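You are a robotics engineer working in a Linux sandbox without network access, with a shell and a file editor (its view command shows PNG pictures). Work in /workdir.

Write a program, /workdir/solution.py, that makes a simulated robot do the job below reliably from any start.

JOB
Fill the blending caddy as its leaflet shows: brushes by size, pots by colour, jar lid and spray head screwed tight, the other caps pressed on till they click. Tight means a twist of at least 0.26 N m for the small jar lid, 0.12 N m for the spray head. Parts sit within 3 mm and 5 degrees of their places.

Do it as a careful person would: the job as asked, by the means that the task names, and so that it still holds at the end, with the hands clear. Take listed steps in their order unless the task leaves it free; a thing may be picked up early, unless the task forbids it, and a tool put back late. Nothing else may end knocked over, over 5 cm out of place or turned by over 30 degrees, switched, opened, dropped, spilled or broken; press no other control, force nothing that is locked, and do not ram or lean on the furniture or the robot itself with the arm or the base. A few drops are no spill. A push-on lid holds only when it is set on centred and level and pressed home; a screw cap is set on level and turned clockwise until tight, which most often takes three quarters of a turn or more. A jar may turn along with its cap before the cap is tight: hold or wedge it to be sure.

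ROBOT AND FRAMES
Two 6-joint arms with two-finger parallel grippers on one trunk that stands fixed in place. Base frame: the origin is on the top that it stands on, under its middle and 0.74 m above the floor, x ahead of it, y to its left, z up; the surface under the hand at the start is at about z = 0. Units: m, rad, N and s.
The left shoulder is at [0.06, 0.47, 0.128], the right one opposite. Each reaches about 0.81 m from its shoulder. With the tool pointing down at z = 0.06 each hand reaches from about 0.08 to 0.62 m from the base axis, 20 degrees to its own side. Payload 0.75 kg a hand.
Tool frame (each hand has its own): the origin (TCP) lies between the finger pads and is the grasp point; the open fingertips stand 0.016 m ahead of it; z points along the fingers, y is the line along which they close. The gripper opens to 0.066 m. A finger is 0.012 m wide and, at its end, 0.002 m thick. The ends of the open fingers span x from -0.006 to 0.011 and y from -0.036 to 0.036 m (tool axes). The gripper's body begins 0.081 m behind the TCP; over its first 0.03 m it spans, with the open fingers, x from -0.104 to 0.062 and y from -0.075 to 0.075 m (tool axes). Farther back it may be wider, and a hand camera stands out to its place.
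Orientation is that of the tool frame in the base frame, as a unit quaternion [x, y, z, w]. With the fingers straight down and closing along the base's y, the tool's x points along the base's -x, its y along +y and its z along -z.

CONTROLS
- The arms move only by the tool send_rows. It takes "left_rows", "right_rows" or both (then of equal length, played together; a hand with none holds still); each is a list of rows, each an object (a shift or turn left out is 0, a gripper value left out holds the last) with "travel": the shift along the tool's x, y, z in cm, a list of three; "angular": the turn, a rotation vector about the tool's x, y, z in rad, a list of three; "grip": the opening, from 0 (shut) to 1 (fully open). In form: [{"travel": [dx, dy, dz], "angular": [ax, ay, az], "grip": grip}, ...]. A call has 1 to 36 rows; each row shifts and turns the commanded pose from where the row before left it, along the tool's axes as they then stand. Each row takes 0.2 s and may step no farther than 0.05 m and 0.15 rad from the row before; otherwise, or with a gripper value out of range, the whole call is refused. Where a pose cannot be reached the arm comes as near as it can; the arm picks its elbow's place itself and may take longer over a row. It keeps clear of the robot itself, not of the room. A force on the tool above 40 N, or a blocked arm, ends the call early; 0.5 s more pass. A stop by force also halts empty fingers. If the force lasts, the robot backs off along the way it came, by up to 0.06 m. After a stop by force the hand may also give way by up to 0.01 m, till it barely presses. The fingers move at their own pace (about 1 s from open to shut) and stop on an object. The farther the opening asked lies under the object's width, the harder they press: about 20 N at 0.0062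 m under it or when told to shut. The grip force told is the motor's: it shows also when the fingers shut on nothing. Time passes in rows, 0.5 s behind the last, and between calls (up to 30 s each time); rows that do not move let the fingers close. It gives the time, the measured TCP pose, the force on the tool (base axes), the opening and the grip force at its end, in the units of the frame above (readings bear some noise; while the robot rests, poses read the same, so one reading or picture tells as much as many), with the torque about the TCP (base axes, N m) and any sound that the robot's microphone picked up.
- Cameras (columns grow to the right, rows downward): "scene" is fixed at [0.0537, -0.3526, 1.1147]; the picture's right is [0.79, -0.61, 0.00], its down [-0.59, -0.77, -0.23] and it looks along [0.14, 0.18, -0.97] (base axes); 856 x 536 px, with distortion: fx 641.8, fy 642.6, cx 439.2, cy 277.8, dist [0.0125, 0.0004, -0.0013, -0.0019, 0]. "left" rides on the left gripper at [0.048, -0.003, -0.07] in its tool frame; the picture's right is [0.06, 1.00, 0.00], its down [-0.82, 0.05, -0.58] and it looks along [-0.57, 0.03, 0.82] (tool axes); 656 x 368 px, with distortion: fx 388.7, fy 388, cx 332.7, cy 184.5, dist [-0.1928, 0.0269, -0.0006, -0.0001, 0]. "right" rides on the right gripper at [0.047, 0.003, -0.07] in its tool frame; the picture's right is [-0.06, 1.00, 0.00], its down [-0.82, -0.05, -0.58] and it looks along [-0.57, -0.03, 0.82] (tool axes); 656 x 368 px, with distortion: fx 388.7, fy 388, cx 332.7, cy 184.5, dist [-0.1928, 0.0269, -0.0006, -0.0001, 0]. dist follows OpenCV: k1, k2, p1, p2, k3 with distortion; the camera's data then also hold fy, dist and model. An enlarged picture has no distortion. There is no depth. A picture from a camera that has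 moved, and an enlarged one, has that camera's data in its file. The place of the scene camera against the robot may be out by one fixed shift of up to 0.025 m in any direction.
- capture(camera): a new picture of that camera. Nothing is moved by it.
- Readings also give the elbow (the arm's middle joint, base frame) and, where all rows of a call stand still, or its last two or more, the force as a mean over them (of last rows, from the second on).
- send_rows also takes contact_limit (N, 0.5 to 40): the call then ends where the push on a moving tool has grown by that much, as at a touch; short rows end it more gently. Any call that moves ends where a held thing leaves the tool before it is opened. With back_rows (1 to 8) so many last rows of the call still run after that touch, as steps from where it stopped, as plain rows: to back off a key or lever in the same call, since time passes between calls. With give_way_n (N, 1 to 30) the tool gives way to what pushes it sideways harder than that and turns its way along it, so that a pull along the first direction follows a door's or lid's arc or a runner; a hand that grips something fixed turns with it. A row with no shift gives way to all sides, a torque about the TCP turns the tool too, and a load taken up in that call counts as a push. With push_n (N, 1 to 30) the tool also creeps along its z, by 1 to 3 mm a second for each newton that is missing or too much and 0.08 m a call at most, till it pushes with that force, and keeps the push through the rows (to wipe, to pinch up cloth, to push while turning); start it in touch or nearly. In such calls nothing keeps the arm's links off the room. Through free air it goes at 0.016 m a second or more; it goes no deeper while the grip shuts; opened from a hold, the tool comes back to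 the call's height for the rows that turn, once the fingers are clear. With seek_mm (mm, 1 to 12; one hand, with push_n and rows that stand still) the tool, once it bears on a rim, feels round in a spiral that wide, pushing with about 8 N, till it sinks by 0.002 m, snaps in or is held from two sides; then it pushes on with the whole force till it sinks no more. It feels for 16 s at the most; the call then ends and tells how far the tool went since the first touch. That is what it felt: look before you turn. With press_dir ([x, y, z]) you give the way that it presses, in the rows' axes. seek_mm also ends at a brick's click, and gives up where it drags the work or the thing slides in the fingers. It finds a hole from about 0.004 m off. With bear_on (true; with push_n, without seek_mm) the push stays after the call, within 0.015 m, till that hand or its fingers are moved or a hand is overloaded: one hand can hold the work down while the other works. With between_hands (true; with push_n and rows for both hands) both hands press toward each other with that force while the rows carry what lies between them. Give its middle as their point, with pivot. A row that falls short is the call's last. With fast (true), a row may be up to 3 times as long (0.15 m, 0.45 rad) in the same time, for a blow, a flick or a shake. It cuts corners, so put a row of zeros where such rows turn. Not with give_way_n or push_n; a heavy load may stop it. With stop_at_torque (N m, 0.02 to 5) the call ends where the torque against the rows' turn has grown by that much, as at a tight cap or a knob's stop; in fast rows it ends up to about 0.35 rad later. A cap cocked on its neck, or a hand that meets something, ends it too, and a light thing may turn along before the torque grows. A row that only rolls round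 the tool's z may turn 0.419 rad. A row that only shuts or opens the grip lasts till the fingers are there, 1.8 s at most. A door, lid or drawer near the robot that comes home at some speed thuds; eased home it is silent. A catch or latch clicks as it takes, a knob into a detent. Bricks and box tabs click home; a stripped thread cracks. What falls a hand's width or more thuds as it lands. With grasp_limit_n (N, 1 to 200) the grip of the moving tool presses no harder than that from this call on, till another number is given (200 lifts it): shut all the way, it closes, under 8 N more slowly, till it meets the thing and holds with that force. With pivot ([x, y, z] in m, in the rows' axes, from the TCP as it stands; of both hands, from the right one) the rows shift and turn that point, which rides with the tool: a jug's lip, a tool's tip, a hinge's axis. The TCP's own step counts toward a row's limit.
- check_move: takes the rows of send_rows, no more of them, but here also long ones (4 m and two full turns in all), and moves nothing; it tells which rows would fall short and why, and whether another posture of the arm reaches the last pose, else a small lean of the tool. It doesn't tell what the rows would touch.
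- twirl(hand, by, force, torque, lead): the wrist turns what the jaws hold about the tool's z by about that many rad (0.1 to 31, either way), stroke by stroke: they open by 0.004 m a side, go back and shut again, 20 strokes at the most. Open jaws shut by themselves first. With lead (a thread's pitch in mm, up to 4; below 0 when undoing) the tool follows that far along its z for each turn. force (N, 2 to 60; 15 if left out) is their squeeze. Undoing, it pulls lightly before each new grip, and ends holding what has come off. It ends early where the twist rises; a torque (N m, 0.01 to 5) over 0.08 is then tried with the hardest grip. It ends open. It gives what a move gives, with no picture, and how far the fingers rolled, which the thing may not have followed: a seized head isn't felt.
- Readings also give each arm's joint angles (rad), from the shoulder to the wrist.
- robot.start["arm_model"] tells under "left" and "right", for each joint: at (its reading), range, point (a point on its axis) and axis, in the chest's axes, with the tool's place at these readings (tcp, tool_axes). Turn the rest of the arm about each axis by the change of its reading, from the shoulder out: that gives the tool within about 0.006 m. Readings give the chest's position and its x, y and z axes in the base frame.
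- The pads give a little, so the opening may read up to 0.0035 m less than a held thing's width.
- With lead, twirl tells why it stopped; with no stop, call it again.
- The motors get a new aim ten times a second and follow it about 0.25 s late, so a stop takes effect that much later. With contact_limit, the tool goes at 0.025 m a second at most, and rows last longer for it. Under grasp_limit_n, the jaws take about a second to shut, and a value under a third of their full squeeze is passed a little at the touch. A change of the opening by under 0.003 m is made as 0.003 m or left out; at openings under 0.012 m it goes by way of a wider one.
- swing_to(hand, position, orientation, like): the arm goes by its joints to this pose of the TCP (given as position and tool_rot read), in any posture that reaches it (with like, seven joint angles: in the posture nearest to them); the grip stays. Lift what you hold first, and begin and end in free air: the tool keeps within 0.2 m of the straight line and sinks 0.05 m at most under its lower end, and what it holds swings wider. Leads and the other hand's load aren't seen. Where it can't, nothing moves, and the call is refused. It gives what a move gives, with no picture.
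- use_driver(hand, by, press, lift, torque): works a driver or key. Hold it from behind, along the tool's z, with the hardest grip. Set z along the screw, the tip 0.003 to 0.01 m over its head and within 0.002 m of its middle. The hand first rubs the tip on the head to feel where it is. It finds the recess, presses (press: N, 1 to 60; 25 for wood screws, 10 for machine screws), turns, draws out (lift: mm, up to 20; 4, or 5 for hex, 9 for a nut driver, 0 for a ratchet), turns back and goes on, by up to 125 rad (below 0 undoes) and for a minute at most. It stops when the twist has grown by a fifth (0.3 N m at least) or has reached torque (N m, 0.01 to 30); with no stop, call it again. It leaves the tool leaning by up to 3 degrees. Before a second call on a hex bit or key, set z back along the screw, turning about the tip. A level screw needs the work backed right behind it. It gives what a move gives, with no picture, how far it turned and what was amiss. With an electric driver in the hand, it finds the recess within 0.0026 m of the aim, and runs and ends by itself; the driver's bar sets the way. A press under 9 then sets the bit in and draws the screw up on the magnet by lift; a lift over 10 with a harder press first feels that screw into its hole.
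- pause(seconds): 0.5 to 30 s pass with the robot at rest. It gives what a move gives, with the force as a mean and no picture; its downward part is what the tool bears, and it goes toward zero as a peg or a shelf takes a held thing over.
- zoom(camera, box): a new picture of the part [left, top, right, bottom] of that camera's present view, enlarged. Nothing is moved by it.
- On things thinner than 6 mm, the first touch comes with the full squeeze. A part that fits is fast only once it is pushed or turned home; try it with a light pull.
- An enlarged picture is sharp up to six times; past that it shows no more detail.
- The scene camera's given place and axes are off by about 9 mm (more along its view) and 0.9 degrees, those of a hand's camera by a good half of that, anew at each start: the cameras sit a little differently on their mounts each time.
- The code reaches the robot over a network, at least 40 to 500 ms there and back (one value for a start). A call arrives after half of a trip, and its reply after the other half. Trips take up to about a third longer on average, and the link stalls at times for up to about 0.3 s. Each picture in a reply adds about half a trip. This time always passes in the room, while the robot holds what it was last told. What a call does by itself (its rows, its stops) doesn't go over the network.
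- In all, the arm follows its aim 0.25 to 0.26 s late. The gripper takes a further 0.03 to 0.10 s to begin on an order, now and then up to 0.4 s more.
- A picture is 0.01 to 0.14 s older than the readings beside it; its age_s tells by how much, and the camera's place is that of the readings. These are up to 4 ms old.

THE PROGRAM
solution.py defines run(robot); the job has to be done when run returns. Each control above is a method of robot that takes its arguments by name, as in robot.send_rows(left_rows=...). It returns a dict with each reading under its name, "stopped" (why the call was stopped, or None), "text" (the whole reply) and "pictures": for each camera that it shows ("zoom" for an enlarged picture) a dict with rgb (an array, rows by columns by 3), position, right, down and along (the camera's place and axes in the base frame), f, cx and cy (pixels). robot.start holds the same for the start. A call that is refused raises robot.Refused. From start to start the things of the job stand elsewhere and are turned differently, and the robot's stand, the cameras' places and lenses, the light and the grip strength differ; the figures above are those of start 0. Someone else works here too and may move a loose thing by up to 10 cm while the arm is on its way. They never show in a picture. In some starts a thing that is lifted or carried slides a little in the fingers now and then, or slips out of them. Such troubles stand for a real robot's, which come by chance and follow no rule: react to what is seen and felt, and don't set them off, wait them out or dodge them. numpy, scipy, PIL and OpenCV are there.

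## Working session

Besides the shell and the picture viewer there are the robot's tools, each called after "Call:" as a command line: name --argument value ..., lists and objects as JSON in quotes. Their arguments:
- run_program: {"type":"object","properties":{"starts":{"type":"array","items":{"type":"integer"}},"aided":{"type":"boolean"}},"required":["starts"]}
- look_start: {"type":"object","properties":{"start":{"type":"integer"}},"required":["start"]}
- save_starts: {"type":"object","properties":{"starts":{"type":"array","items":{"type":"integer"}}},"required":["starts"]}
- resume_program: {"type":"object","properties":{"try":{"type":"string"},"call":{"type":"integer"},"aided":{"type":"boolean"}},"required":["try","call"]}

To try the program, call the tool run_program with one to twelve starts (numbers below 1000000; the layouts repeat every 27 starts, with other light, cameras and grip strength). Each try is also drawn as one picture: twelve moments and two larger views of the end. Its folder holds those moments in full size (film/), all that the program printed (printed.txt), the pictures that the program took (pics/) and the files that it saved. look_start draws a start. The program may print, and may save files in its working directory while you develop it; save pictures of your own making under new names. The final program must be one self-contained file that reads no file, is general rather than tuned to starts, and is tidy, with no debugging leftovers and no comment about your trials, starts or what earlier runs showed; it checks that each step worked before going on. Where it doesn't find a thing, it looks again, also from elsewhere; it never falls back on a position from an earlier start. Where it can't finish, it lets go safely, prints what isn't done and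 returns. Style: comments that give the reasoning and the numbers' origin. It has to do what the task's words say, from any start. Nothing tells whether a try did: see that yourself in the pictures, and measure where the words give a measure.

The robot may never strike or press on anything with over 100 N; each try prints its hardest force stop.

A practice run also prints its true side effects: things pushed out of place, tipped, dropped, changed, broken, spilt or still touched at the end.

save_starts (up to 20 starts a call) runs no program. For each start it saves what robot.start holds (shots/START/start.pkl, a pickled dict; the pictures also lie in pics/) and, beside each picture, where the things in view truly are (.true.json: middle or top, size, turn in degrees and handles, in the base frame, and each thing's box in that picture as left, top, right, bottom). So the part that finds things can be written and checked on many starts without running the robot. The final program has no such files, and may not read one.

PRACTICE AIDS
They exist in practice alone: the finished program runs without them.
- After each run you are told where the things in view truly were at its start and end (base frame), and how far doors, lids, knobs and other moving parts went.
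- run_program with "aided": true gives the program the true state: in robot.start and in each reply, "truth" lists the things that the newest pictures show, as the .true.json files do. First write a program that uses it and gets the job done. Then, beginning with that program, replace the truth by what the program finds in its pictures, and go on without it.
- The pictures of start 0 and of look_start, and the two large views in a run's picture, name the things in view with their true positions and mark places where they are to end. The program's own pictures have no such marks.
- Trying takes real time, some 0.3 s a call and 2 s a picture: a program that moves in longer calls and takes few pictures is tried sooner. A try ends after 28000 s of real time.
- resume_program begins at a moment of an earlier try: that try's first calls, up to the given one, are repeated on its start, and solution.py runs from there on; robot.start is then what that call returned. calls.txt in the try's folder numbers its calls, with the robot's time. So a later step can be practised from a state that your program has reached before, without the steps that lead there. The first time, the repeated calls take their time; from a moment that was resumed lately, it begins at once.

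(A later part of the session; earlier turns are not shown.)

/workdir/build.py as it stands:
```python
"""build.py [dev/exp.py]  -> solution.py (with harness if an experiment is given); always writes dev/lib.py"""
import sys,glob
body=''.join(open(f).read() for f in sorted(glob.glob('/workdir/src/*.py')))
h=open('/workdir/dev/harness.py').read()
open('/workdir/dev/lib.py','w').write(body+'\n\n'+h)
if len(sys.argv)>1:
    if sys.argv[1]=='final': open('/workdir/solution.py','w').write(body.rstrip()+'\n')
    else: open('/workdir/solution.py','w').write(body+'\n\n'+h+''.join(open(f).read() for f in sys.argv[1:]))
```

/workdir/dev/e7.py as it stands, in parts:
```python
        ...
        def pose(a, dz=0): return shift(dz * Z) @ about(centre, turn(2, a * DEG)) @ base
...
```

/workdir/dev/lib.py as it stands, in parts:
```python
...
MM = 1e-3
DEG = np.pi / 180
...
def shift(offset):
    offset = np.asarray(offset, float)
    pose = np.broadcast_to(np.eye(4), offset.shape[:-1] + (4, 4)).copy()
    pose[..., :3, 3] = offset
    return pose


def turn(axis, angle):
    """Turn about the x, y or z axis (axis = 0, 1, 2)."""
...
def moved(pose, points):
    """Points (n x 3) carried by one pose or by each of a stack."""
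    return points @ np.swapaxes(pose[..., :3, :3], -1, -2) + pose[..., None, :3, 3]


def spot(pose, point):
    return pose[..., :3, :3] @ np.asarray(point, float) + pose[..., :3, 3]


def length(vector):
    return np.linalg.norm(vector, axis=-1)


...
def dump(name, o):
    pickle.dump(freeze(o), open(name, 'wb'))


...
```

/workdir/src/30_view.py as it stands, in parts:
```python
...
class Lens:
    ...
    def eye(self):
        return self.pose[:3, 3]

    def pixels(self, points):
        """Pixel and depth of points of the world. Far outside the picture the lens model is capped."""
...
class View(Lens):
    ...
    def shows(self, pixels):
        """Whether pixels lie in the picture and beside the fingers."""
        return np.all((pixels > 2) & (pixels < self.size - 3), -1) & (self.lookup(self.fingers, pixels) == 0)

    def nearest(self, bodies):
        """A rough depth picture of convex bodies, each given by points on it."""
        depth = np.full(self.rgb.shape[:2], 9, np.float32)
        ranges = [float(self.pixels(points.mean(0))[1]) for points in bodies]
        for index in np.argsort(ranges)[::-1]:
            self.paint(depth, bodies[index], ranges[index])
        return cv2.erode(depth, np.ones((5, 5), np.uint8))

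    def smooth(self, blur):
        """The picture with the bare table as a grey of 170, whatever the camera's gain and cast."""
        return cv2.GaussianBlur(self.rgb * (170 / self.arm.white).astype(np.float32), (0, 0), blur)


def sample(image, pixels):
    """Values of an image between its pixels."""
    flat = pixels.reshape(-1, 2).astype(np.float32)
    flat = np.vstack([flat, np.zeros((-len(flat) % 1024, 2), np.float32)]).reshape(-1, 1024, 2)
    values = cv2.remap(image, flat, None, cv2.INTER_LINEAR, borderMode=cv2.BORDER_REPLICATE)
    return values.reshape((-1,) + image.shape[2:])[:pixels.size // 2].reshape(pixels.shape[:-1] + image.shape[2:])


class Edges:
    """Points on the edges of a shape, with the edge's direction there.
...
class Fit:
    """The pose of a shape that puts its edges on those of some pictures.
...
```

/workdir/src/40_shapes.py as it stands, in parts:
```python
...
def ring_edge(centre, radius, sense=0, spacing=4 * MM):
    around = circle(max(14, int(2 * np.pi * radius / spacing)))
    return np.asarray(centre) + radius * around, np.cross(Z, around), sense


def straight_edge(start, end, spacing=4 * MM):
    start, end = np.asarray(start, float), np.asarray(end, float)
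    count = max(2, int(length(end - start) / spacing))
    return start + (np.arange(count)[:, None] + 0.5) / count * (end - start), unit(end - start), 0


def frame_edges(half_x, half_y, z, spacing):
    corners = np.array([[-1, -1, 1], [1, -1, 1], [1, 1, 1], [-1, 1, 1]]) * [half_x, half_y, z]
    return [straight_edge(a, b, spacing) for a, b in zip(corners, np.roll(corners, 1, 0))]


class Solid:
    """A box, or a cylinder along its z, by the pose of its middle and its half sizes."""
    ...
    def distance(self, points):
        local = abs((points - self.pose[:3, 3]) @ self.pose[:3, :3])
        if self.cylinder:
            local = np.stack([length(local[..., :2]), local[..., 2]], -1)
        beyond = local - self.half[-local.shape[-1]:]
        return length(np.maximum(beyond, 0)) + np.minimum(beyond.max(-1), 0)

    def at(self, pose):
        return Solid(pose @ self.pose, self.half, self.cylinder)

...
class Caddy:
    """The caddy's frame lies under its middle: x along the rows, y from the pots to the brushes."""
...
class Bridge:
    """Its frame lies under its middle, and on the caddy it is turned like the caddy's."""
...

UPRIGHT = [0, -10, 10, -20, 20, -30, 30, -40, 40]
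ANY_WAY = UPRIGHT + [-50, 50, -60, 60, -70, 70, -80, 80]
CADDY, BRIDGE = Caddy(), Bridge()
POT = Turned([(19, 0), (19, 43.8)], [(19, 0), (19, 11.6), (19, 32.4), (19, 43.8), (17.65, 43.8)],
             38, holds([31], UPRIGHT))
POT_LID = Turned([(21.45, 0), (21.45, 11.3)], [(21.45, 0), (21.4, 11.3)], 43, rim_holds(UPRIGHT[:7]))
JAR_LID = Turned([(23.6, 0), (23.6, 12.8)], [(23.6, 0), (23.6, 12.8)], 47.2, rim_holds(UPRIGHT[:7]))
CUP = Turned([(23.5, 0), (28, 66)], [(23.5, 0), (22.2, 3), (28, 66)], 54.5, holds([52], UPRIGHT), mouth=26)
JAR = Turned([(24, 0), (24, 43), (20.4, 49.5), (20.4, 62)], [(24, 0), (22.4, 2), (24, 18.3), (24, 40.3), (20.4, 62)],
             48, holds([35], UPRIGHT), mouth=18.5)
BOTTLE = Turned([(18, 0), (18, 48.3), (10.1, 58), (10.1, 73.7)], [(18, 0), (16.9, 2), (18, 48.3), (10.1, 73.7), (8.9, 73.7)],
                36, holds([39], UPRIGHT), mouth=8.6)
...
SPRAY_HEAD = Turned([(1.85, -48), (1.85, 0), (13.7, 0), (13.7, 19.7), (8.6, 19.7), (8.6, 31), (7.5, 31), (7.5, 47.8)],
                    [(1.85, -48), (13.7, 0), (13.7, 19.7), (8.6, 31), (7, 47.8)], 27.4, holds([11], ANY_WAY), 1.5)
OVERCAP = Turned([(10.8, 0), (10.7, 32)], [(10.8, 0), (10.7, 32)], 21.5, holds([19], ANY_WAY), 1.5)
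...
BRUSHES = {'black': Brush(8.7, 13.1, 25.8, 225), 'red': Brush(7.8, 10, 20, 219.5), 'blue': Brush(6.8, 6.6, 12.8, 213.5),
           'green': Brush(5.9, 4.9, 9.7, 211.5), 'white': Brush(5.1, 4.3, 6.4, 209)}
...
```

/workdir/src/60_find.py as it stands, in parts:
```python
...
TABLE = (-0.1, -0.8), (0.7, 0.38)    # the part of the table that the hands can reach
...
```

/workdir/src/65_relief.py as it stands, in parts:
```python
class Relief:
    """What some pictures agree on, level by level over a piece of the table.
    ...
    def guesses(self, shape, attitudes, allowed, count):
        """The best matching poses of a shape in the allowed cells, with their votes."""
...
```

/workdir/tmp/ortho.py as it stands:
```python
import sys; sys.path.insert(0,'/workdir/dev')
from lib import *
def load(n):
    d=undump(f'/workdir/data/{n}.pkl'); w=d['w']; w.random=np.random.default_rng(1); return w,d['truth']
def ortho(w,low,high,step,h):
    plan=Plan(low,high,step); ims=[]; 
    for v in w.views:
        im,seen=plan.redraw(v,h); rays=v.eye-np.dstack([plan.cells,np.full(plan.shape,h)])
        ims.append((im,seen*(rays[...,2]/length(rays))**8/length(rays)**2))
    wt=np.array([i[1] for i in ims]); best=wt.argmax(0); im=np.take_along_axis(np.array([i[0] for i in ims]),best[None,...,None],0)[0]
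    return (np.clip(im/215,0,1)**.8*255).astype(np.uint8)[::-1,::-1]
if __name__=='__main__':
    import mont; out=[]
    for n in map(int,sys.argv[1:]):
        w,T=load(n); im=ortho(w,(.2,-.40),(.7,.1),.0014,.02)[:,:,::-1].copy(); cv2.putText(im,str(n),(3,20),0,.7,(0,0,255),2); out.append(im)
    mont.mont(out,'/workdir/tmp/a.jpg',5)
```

View /workdir/tmp/a.jpg

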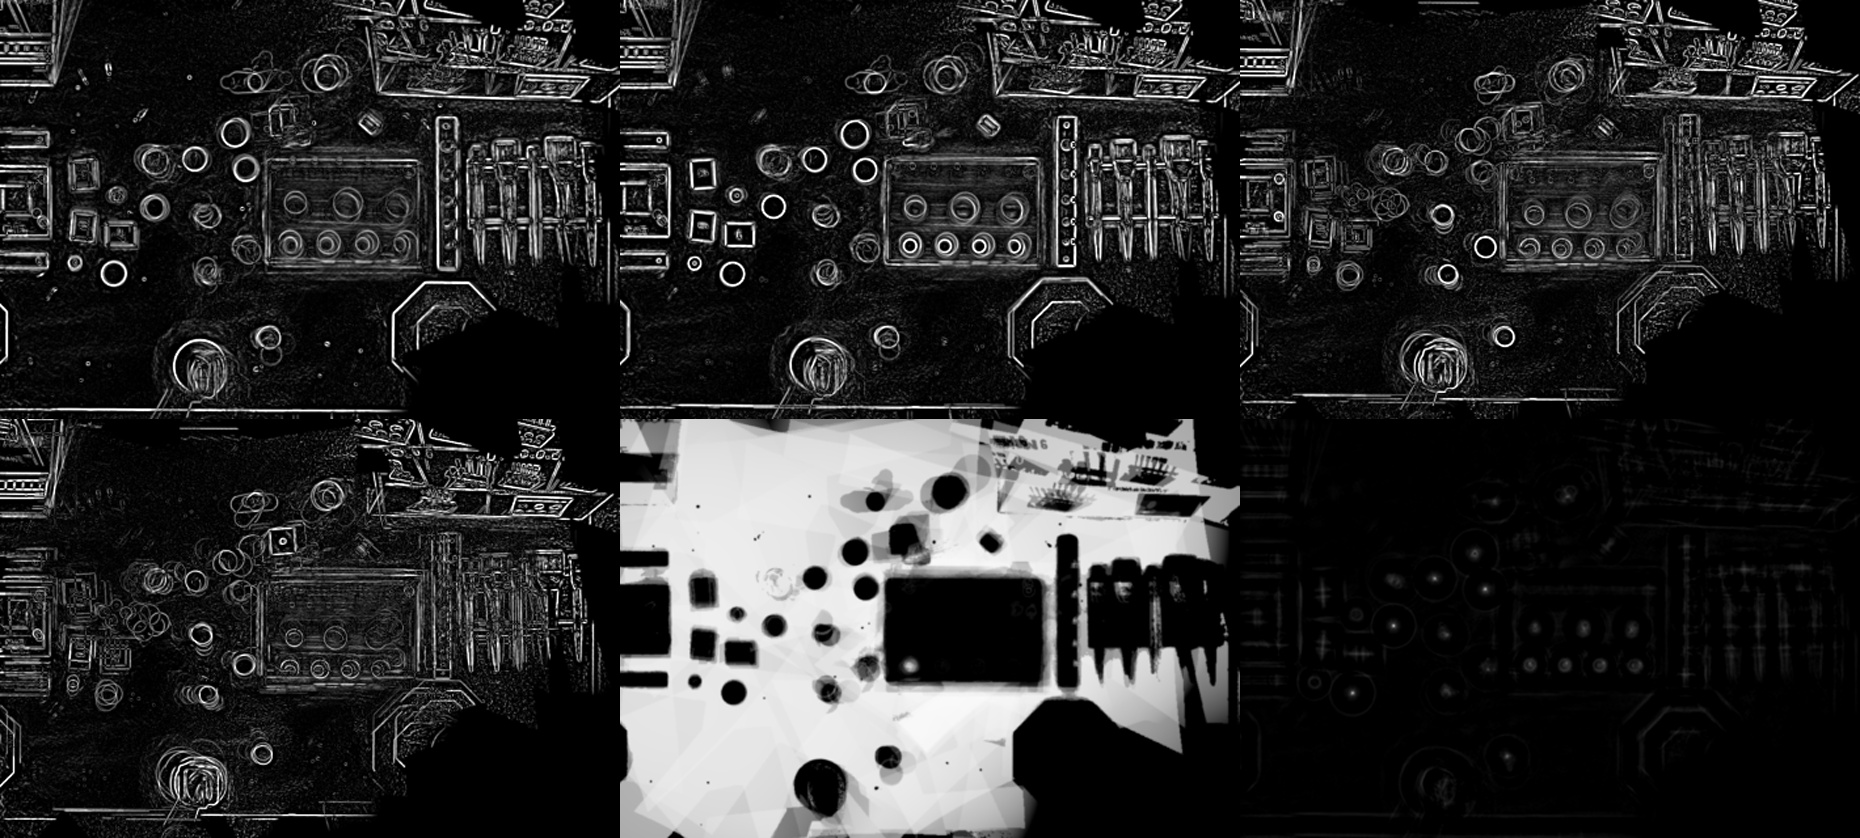

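```bash
cd /workdir; python3 - <<'E'
p='src/40_shapes.py'; s=open(p).read()
s=s.replace('''UPRIGHT = [0, -10''','''class Block:
    """The wooden stand that the spray head comes in. It stays where it is."""

    HALF = np.array([21, 21, 27.5]) * MM
    bottom, top, reach = 0, 55 * MM, 40 * MM
    core = np.array([[x, 0, 0.05] for x in (-0.012, 0.012)])

    def __init__(self):
        self.bulk = [Solid(shift(self.HALF * Z), self.HALF)]

    def edges(self, eye):
        pieces = frame_edges(*self.HALF[:2], self.top, 3 * MM) + [ring_edge(self.top * Z, 5.2 * MM, 1)]
        for side in turn(2, np.arange(4) * 90 * DEG):
            left, right = moved(side, self.HALF * [[1, -1, 0], [1, 1, 0]])
            if eye @ side[:3, 0] > self.HALF[0]:
                pieces += [straight_edge(a, b, 3 * MM) for a, b in
                           ((left, right), (left, left + self.top * Z), (right, right + self.top * Z))]
        return Edges(pieces)


UPRIGHT = [0, -10''').replace("CADDY, BRIDGE = Caddy(), Bridge()","CADDY, BRIDGE, BLOCK = Caddy(), Bridge(), Block()")
open(p,'w').write(s)
E
cat >> src/65_relief.py <<'E'
def corners_of(shape, pose):
    return moved(pose, np.vstack([solid.corners for solid in shape.bulk]))


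def best_views(views, shape, pose, count):
    """The pictures that show the most of a shape, and from nearest."""
    corners = corners_of(shape, pose)
    shown = np.array([np.mean(view.shows(view.pixels(corners)[0])) for view in views])
    worth = shown ** 2 / length(np.array([view.eye for view in views]) - corners.mean(0))
    return [views[index] for index in np.argsort(-worth)[:count] if shown[index] > 0.4]


def resting_freedom(shape, pose):
    """The frame and the spread for fitting a thing that rests on something."""
    tilt = 0.002 if pose[2, 2] > 0.99 else 0.02
    return shift(spot(pose, (shape.bottom + shape.top) / 2 * Z)), [tilt, tilt, 1.5 * MM / shape.reach, 3 * MM, 3 * MM, 1.2 * MM]


def colours_at(views, points):
    """The colours that pictures show at points, as logarithms relative to the bare table."""
    found = [sample(view.smooth(0.7), pixels)[view.shows(pixels)] for view in views for pixels in [view.pixels(points)[0]]]
    return np.log(np.vstack(found) / 170 + 0.03)


E
python3 - <<'E'
p='/workdir/src/30_view.py'; s=open(p).read()
s=s.replace('''        return cv2.GaussianBlur(self.rgb * (170 / self.arm.white).astype(np.float32), (0, 0), blur)''','''        return cv2.GaussianBlur(self.rgb.astype(np.float32), (0, 0), blur) * (170 / self.arm.white).astype(np.float32)''')
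open(p,'w').write(s)
E
cat > tmp/t5.py <<'E'
from ortho import *
names={'rinse cup':'cup','small retarder jar':'jar','small mist bottle':'bottle','brush bridge':'bridge'}
for c in 'white teal blue purple'.split(): names[c+' paint pot']=c+' pot'; names[c+' pot lid']=c+' lid'
for c in BRUSHES: names[c+' blending brush']=c+' brush'
def spin(step,full=360): return turn(2,np.arange(0,full,step)*DEG)
I=np.eye(4)[None]
LB=lambda s: shift(.0195*Z)@turn(1,np.pi/2+.026)@turn(2,np.pi/2)@shift(-s.top/2*Z)
SP=shift([0,0,.0178])@turn(1,103*DEG)
K=[('block',BLOCK,spin(6,90),4,(50,50)),('bridge',BRIDGE,spin(1.5),4,(5,5)),('pot',POT,I,7,(40,43)),('lid',POT_LID,I,7,(9,11)),('jlid',JAR_LID,I,6,(9,11)),('cup',CUP,I,3,(20,60)),('bottle',BOTTLE,I,6,(15,50)),('jar',JAR,I,4,(15,50)),
 ('over',OVERCAP,spin(8,180)@shift([-.016,0,.011])@turn(1,np.pi/2),10,(8,24)),('spray',SPRAY_HEAD,spin(6)@SP,10,(4,40))]+[(c,s,spin(2)@LB(s),6,(40,140)) for c,s in BRUSHES.items()]
res={}
for n in map(int,sys.argv[2:]):
    w,T=load(n); t=time.time(); R=Relief(w.views,*TABLE)
    cad=CADDY.bulk[0].at(w.caddy); cells=np.dstack([R.plan.cells,np.full(R.plan.shape,.01)]); allowed=cad.distance(cells)>.005
    tr={names[k]:np.array(v['centre']) for k,v in T.items() if k in names}; off=w.caddy[:3,3]-np.array(T['blending caddy']['centre']); rows=[]
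    for nm,s,att,cnt,(z0,z1) in K:
        for vote,p in R.guesses(s,att,allowed,cnt):
            vs=best_views(w.views,s,p,4)
            if not vs: continue
            fr,sp=resting_freedom(s,p); f=Fit(vs,s,p,sp,(7,4,3,2),frame=fr)
            sh=[Fit([v],s,f.pose,np.array(sp)*.4,(3,2),frame=fr).share for v in vs]
            core=np.array([[x,y,z] for z in np.linspace(z0,z1,6) for x,y in ((0,0),(3,0),(-3,0))])*MM if nm!='block' else s.core
            c=colours_at(best_views(w.views,s,f.pose,8) or vs,moved(f.pose,core)); mid=spot(f.pose,(s.top+s.bottom)/2*Z)
            near=min(tr,key=lambda k:length((tr[k]+off-mid)[:2])); d=length((tr[near]+off-mid)[:2])
            rows.append(dict(kind=nm,vote=float(vote),share=f.share,per=sh,col=c,pose=f.pose,mid=mid,near=near if d<.012 else '',d=d))
    res[n]=rows; print(n,round(time.time()-t),end='; ',flush=True)
pickle.dump(res,open(sys.argv[1],'wb'))
E
python3 build.py; cd tmp; export OMP_NUM_THREADS=1 OPENBLAS_NUM_THREADS=1; (python3 t5.py r1.pkl 0 2 4 6 8 10 & python3 t5.py r2.pkl 1 3 5 7 9 11; wait)
```

```text
0 16; 1 16; 3 16; 2 17; 5 17; 4 17; 7 16; 6 16; 9 16; 8 16; 10 16; 11 17; 
```

```bash
cd /workdir/tmp
cat > t6.py <<'E'
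import pickle,numpy as np,collections
np.set_printoptions(precision=2,suppress=True,linewidth=200)
res={**pickle.load(open('r1.pkl','rb')),**pickle.load(open('r2.pkl','rb'))}
G=collections.defaultdict(list)
def own(r):
    k,n=r['kind'],r['near']
    return n if (k==n or (k in('pot','lid') and n.endswith(k)) or n==k+' brush') else None
for n,rows in res.items():
    seen=set()
    for k in ('block','jlid','over','spray'):
        rs=sorted([r for r in rows if r['kind']==k and not r['near']],key=lambda r:-np.mean(r['per'])*r['vote']**.5); 
        if rs: rs[0]['near']=k
    rs=sorted([r for r in rows if r['kind']=='lid' and not r['near']],key=lambda r:-r['vote']); 
    for r in rs[:1]: r['near']='x lid'
    for r in rows: G[r['kind'],own(r) or '~'].append(r)
for (k,n),rs in sorted(G.items()):
    v=np.array([r['vote'] for r in rs]); s=np.array([r['share'] for r in rs]); p=np.array([np.mean(r['per']) for r in rs])
    if n=='~': print(f'{k:7s} false        n{len(rs):3d} vote max {v.max():.2f} share max {s.max():.2f} per max {p.max():.2f}',collections.Counter(r['near'] for r in rs if np.mean(r['per'])>.55).most_common(4)); continue
    c=np.array([np.median(r['col'],0) for r in rs]); ch=c-c.mean(1,keepdims=True)
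    print(f'{k:7s} {n:12s} n{len(rs):3d} vote {v.min():.2f} {np.median(v):.2f} share {s.min():.2f} {np.median(s):.2f} per {p.min():.2f} {np.median(p):.2f} d {np.max([r["d"] for r in rs])*1e3:.0f} L {c.mean():.2f}+-{c.mean(1).std():.2f} ch',ch.mean(0),ch.std(0))
E
python3 t6.py
```

```text
black   black brush  n 12 vote 0.25 0.30 share 0.70 0.79 per 0.75 0.82 d 4 L -1.27+-0.09 ch [-0.09 -0.04  0.13] [0.01 0.01 0.02]
black   false        n 60 vote max 0.22 share max 0.60 per max 0.64 [('red brush', 8), ('', 1)]
block   block        n 12 vote 0.13 0.19 share 0.33 0.42 per 0.35 0.45 d 223 L -0.29+-0.21 ch [ 0.16 -0.   -0.15] [0.04 0.06 0.06]
block   false        n 36 vote max 0.22 share max 0.47 per max 0.49 []
blue    blue brush   n 12 vote 0.23 0.30 share 0.86 0.89 per 0.87 0.90 d 4 L -1.01+-0.08 ch [-0.37 -0.2   0.57] [0.04 0.01 0.04]
blue    false        n 60 vote max 0.25 share max 0.64 per max 0.67 [('green brush', 11), ('', 4), ('red brush', 4), ('black brush', 1)]
bottle  bottle       n 12 vote 0.23 0.26 share 0.69 0.73 per 0.70 0.74 d 4 L -0.30+-0.09 ch [-0.24 -0.04  0.28] [0.02 0.01 0.02]
bottle  false        n 60 vote max 0.27 share max 0.58 per max 0.58 [('blue pot', 2), ('teal pot', 1)]
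bridge  bridge       n 12 vote 0.22 0.26 share 0.73 0.81 per 0.71 0.82 d 2 L -0.86+-0.10 ch [ 0.16 -0.04 -0.12] [0.03 0.   0.04]
bridge  false        n 36 vote max 0.21 share max 0.54 per max 0.52 []
cup     cup          n 12 vote 0.19 0.29 share 0.50 0.58 per 0.50 0.62 d 3 L -0.66+-0.14 ch [ 0.22  0.12 -0.34] [0.05 0.04 0.08]
cup     false        n 24 vote max 0.22 share max 0.33 per max 0.35 []
green   green brush  n 11 vote 0.27 0.29 share 0.80 0.86 per 0.83 0.88 d 3 L -0.92+-0.06 ch [-0.27  0.19  0.08] [0.03 0.02 0.02]
green   false        n 61 vote max 0.36 share max 0.76 per max 0.75 [('', 13), ('white brush', 11), ('blue brush', 5)]
jar     jar          n 12 vote 0.19 0.24 share 0.42 0.53 per 0.43 0.56 d 3 L -0.14+-0.04 ch [-0.03 -0.01  0.04] [0.01 0.   0.01]
jar     false        n 36 vote max 0.26 share max 0.43 per max 0.47 []
jlid    jlid         n 12 vote 0.34 0.40 share 0.77 0.85 per 0.78 0.87 d 147 L -1.14+-0.12 ch [-0.1  -0.05  0.15] [0.03 0.01 0.04]
jlid    false        n 60 vote max 0.38 share max 0.65 per max 0.68 [('jar', 7)]
lid     blue lid     n  1 vote 0.45 0.45 share 0.99 0.99 per 0.99 0.99 d 1 L -0.41+-0.00 ch [-0.5  -0.15  0.64] [0. 0. 0.]
lid     teal lid     n 12 vote 0.43 0.49 share 0.79 0.92 per 0.80 0.93 d 2 L -0.23+-0.03 ch [-0.54  0.21  0.34] [0.03 0.01 0.02]
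lid     white lid    n 12 vote 0.37 0.54 share 0.57 0.84 per 0.58 0.84 d 3 L 0.23+-0.07 ch [-0.04 -0.02  0.05] [0.01 0.   0.02]
lid     x lid        n 12 vote 0.40 0.48 share 0.78 0.98 per 0.82 0.99 d 145 L -0.40+-0.09 ch [-0.42 -0.17  0.6 ] [0.13 0.07 0.08]
lid     false        n 47 vote max 0.50 share max 1.00 per max 1.00 [('', 13), ('teal pot', 2), ('blue pot', 2), ('cup', 1)]
over    over         n 12 vote 0.28 0.33 share 0.80 0.89 per 0.78 0.90 d 199 L -0.36+-0.06 ch [ 0.46  0.06 -0.51] [0.03 0.03 0.04]
over    false        n108 vote max 0.34 share max 0.71 per max 0.71 [('', 29)]
pot     blue pot     n 12 vote 0.31 0.37 share 0.66 0.72 per 0.65 0.71 d 2 L -0.51+-0.06 ch [-0.56 -0.15  0.71] [0.05 0.02 0.05]
pot     purple pot   n 12 vote 0.29 0.35 share 0.61 0.67 per 0.61 0.68 d 2 L -0.58+-0.05 ch [-0.06 -0.44  0.5 ] [0.02 0.04 0.03]
pot     teal pot     n 12 vote 0.33 0.37 share 0.63 0.79 per 0.65 0.79 d 3 L -0.15+-0.05 ch [-0.55  0.22  0.33] [0.06 0.03 0.04]
pot     white pot    n 12 vote 0.32 0.38 share 0.52 0.57 per 0.50 0.57 d 2 L 0.24+-0.07 ch [-0.04 -0.01  0.06] [0.01 0.   0.01]
pot     false        n 36 vote max 0.28 share max 0.55 per max 0.66 [('bottle', 5)]
red     red brush    n 12 vote 0.25 0.29 share 0.79 0.82 per 0.81 0.85 d 2 L -0.78+-0.07 ch [ 0.52 -0.33 -0.19] [0.04 0.03 0.04]
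red     false        n 60 vote max 0.25 share max 0.68 per max 0.72 [('black brush', 8), ('blue brush', 1)]
spray   spray        n 12 vote 0.14 0.19 share 0.33 0.65 per 0.34 0.65 d 205 L 0.01+-0.20 ch [-0.01 -0.02  0.03] [0.06 0.01 0.07]
spray   false        n108 vote max 0.17 share max 0.50 per max 0.51 []
white   white brush  n 11 vote 0.33 0.38 share 0.78 0.89 per 0.79 0.91 d 11 L 0.01+-0.06 ch [-0.03 -0.02  0.06] [0.01 0.01 0.01]
white   false        n 61 vote max 0.37 share max 0.83 per max 0.83 [('', 26), ('green brush', 11), ('blue brush', 3)]
```

```bash
cd /workdir; ls; wc -l src/*.py dev/*.py
```

```text
build.py
data
dev
pics
runs
shots
solution.py
src
start0
tmp
   112 src/10_head.py
   308 src/20_arm.py
   257 src/30_view.py
   291 src/40_shapes.py
   157 src/50_space.py
   104 src/60_find.py
    94 src/65_relief.py
   184 src/70_cell.py
   247 src/80_hands.py
   172 src/90_job.py
    31 dev/e1.py
    12 dev/e10.py
    16 dev/e11.py
    10 dev/e2.py
    59 dev/e3.py
    31 dev/e4.py
    19 dev/e5.py
    27 dev/e6.py
    23 dev/e7.py
    24 dev/e8.py
    17 dev/e9.py
   107 dev/harness.py
  2035 dev/lib.py
    19 dev/s0.py
    16 dev/t_fake.py
  4372 total
```

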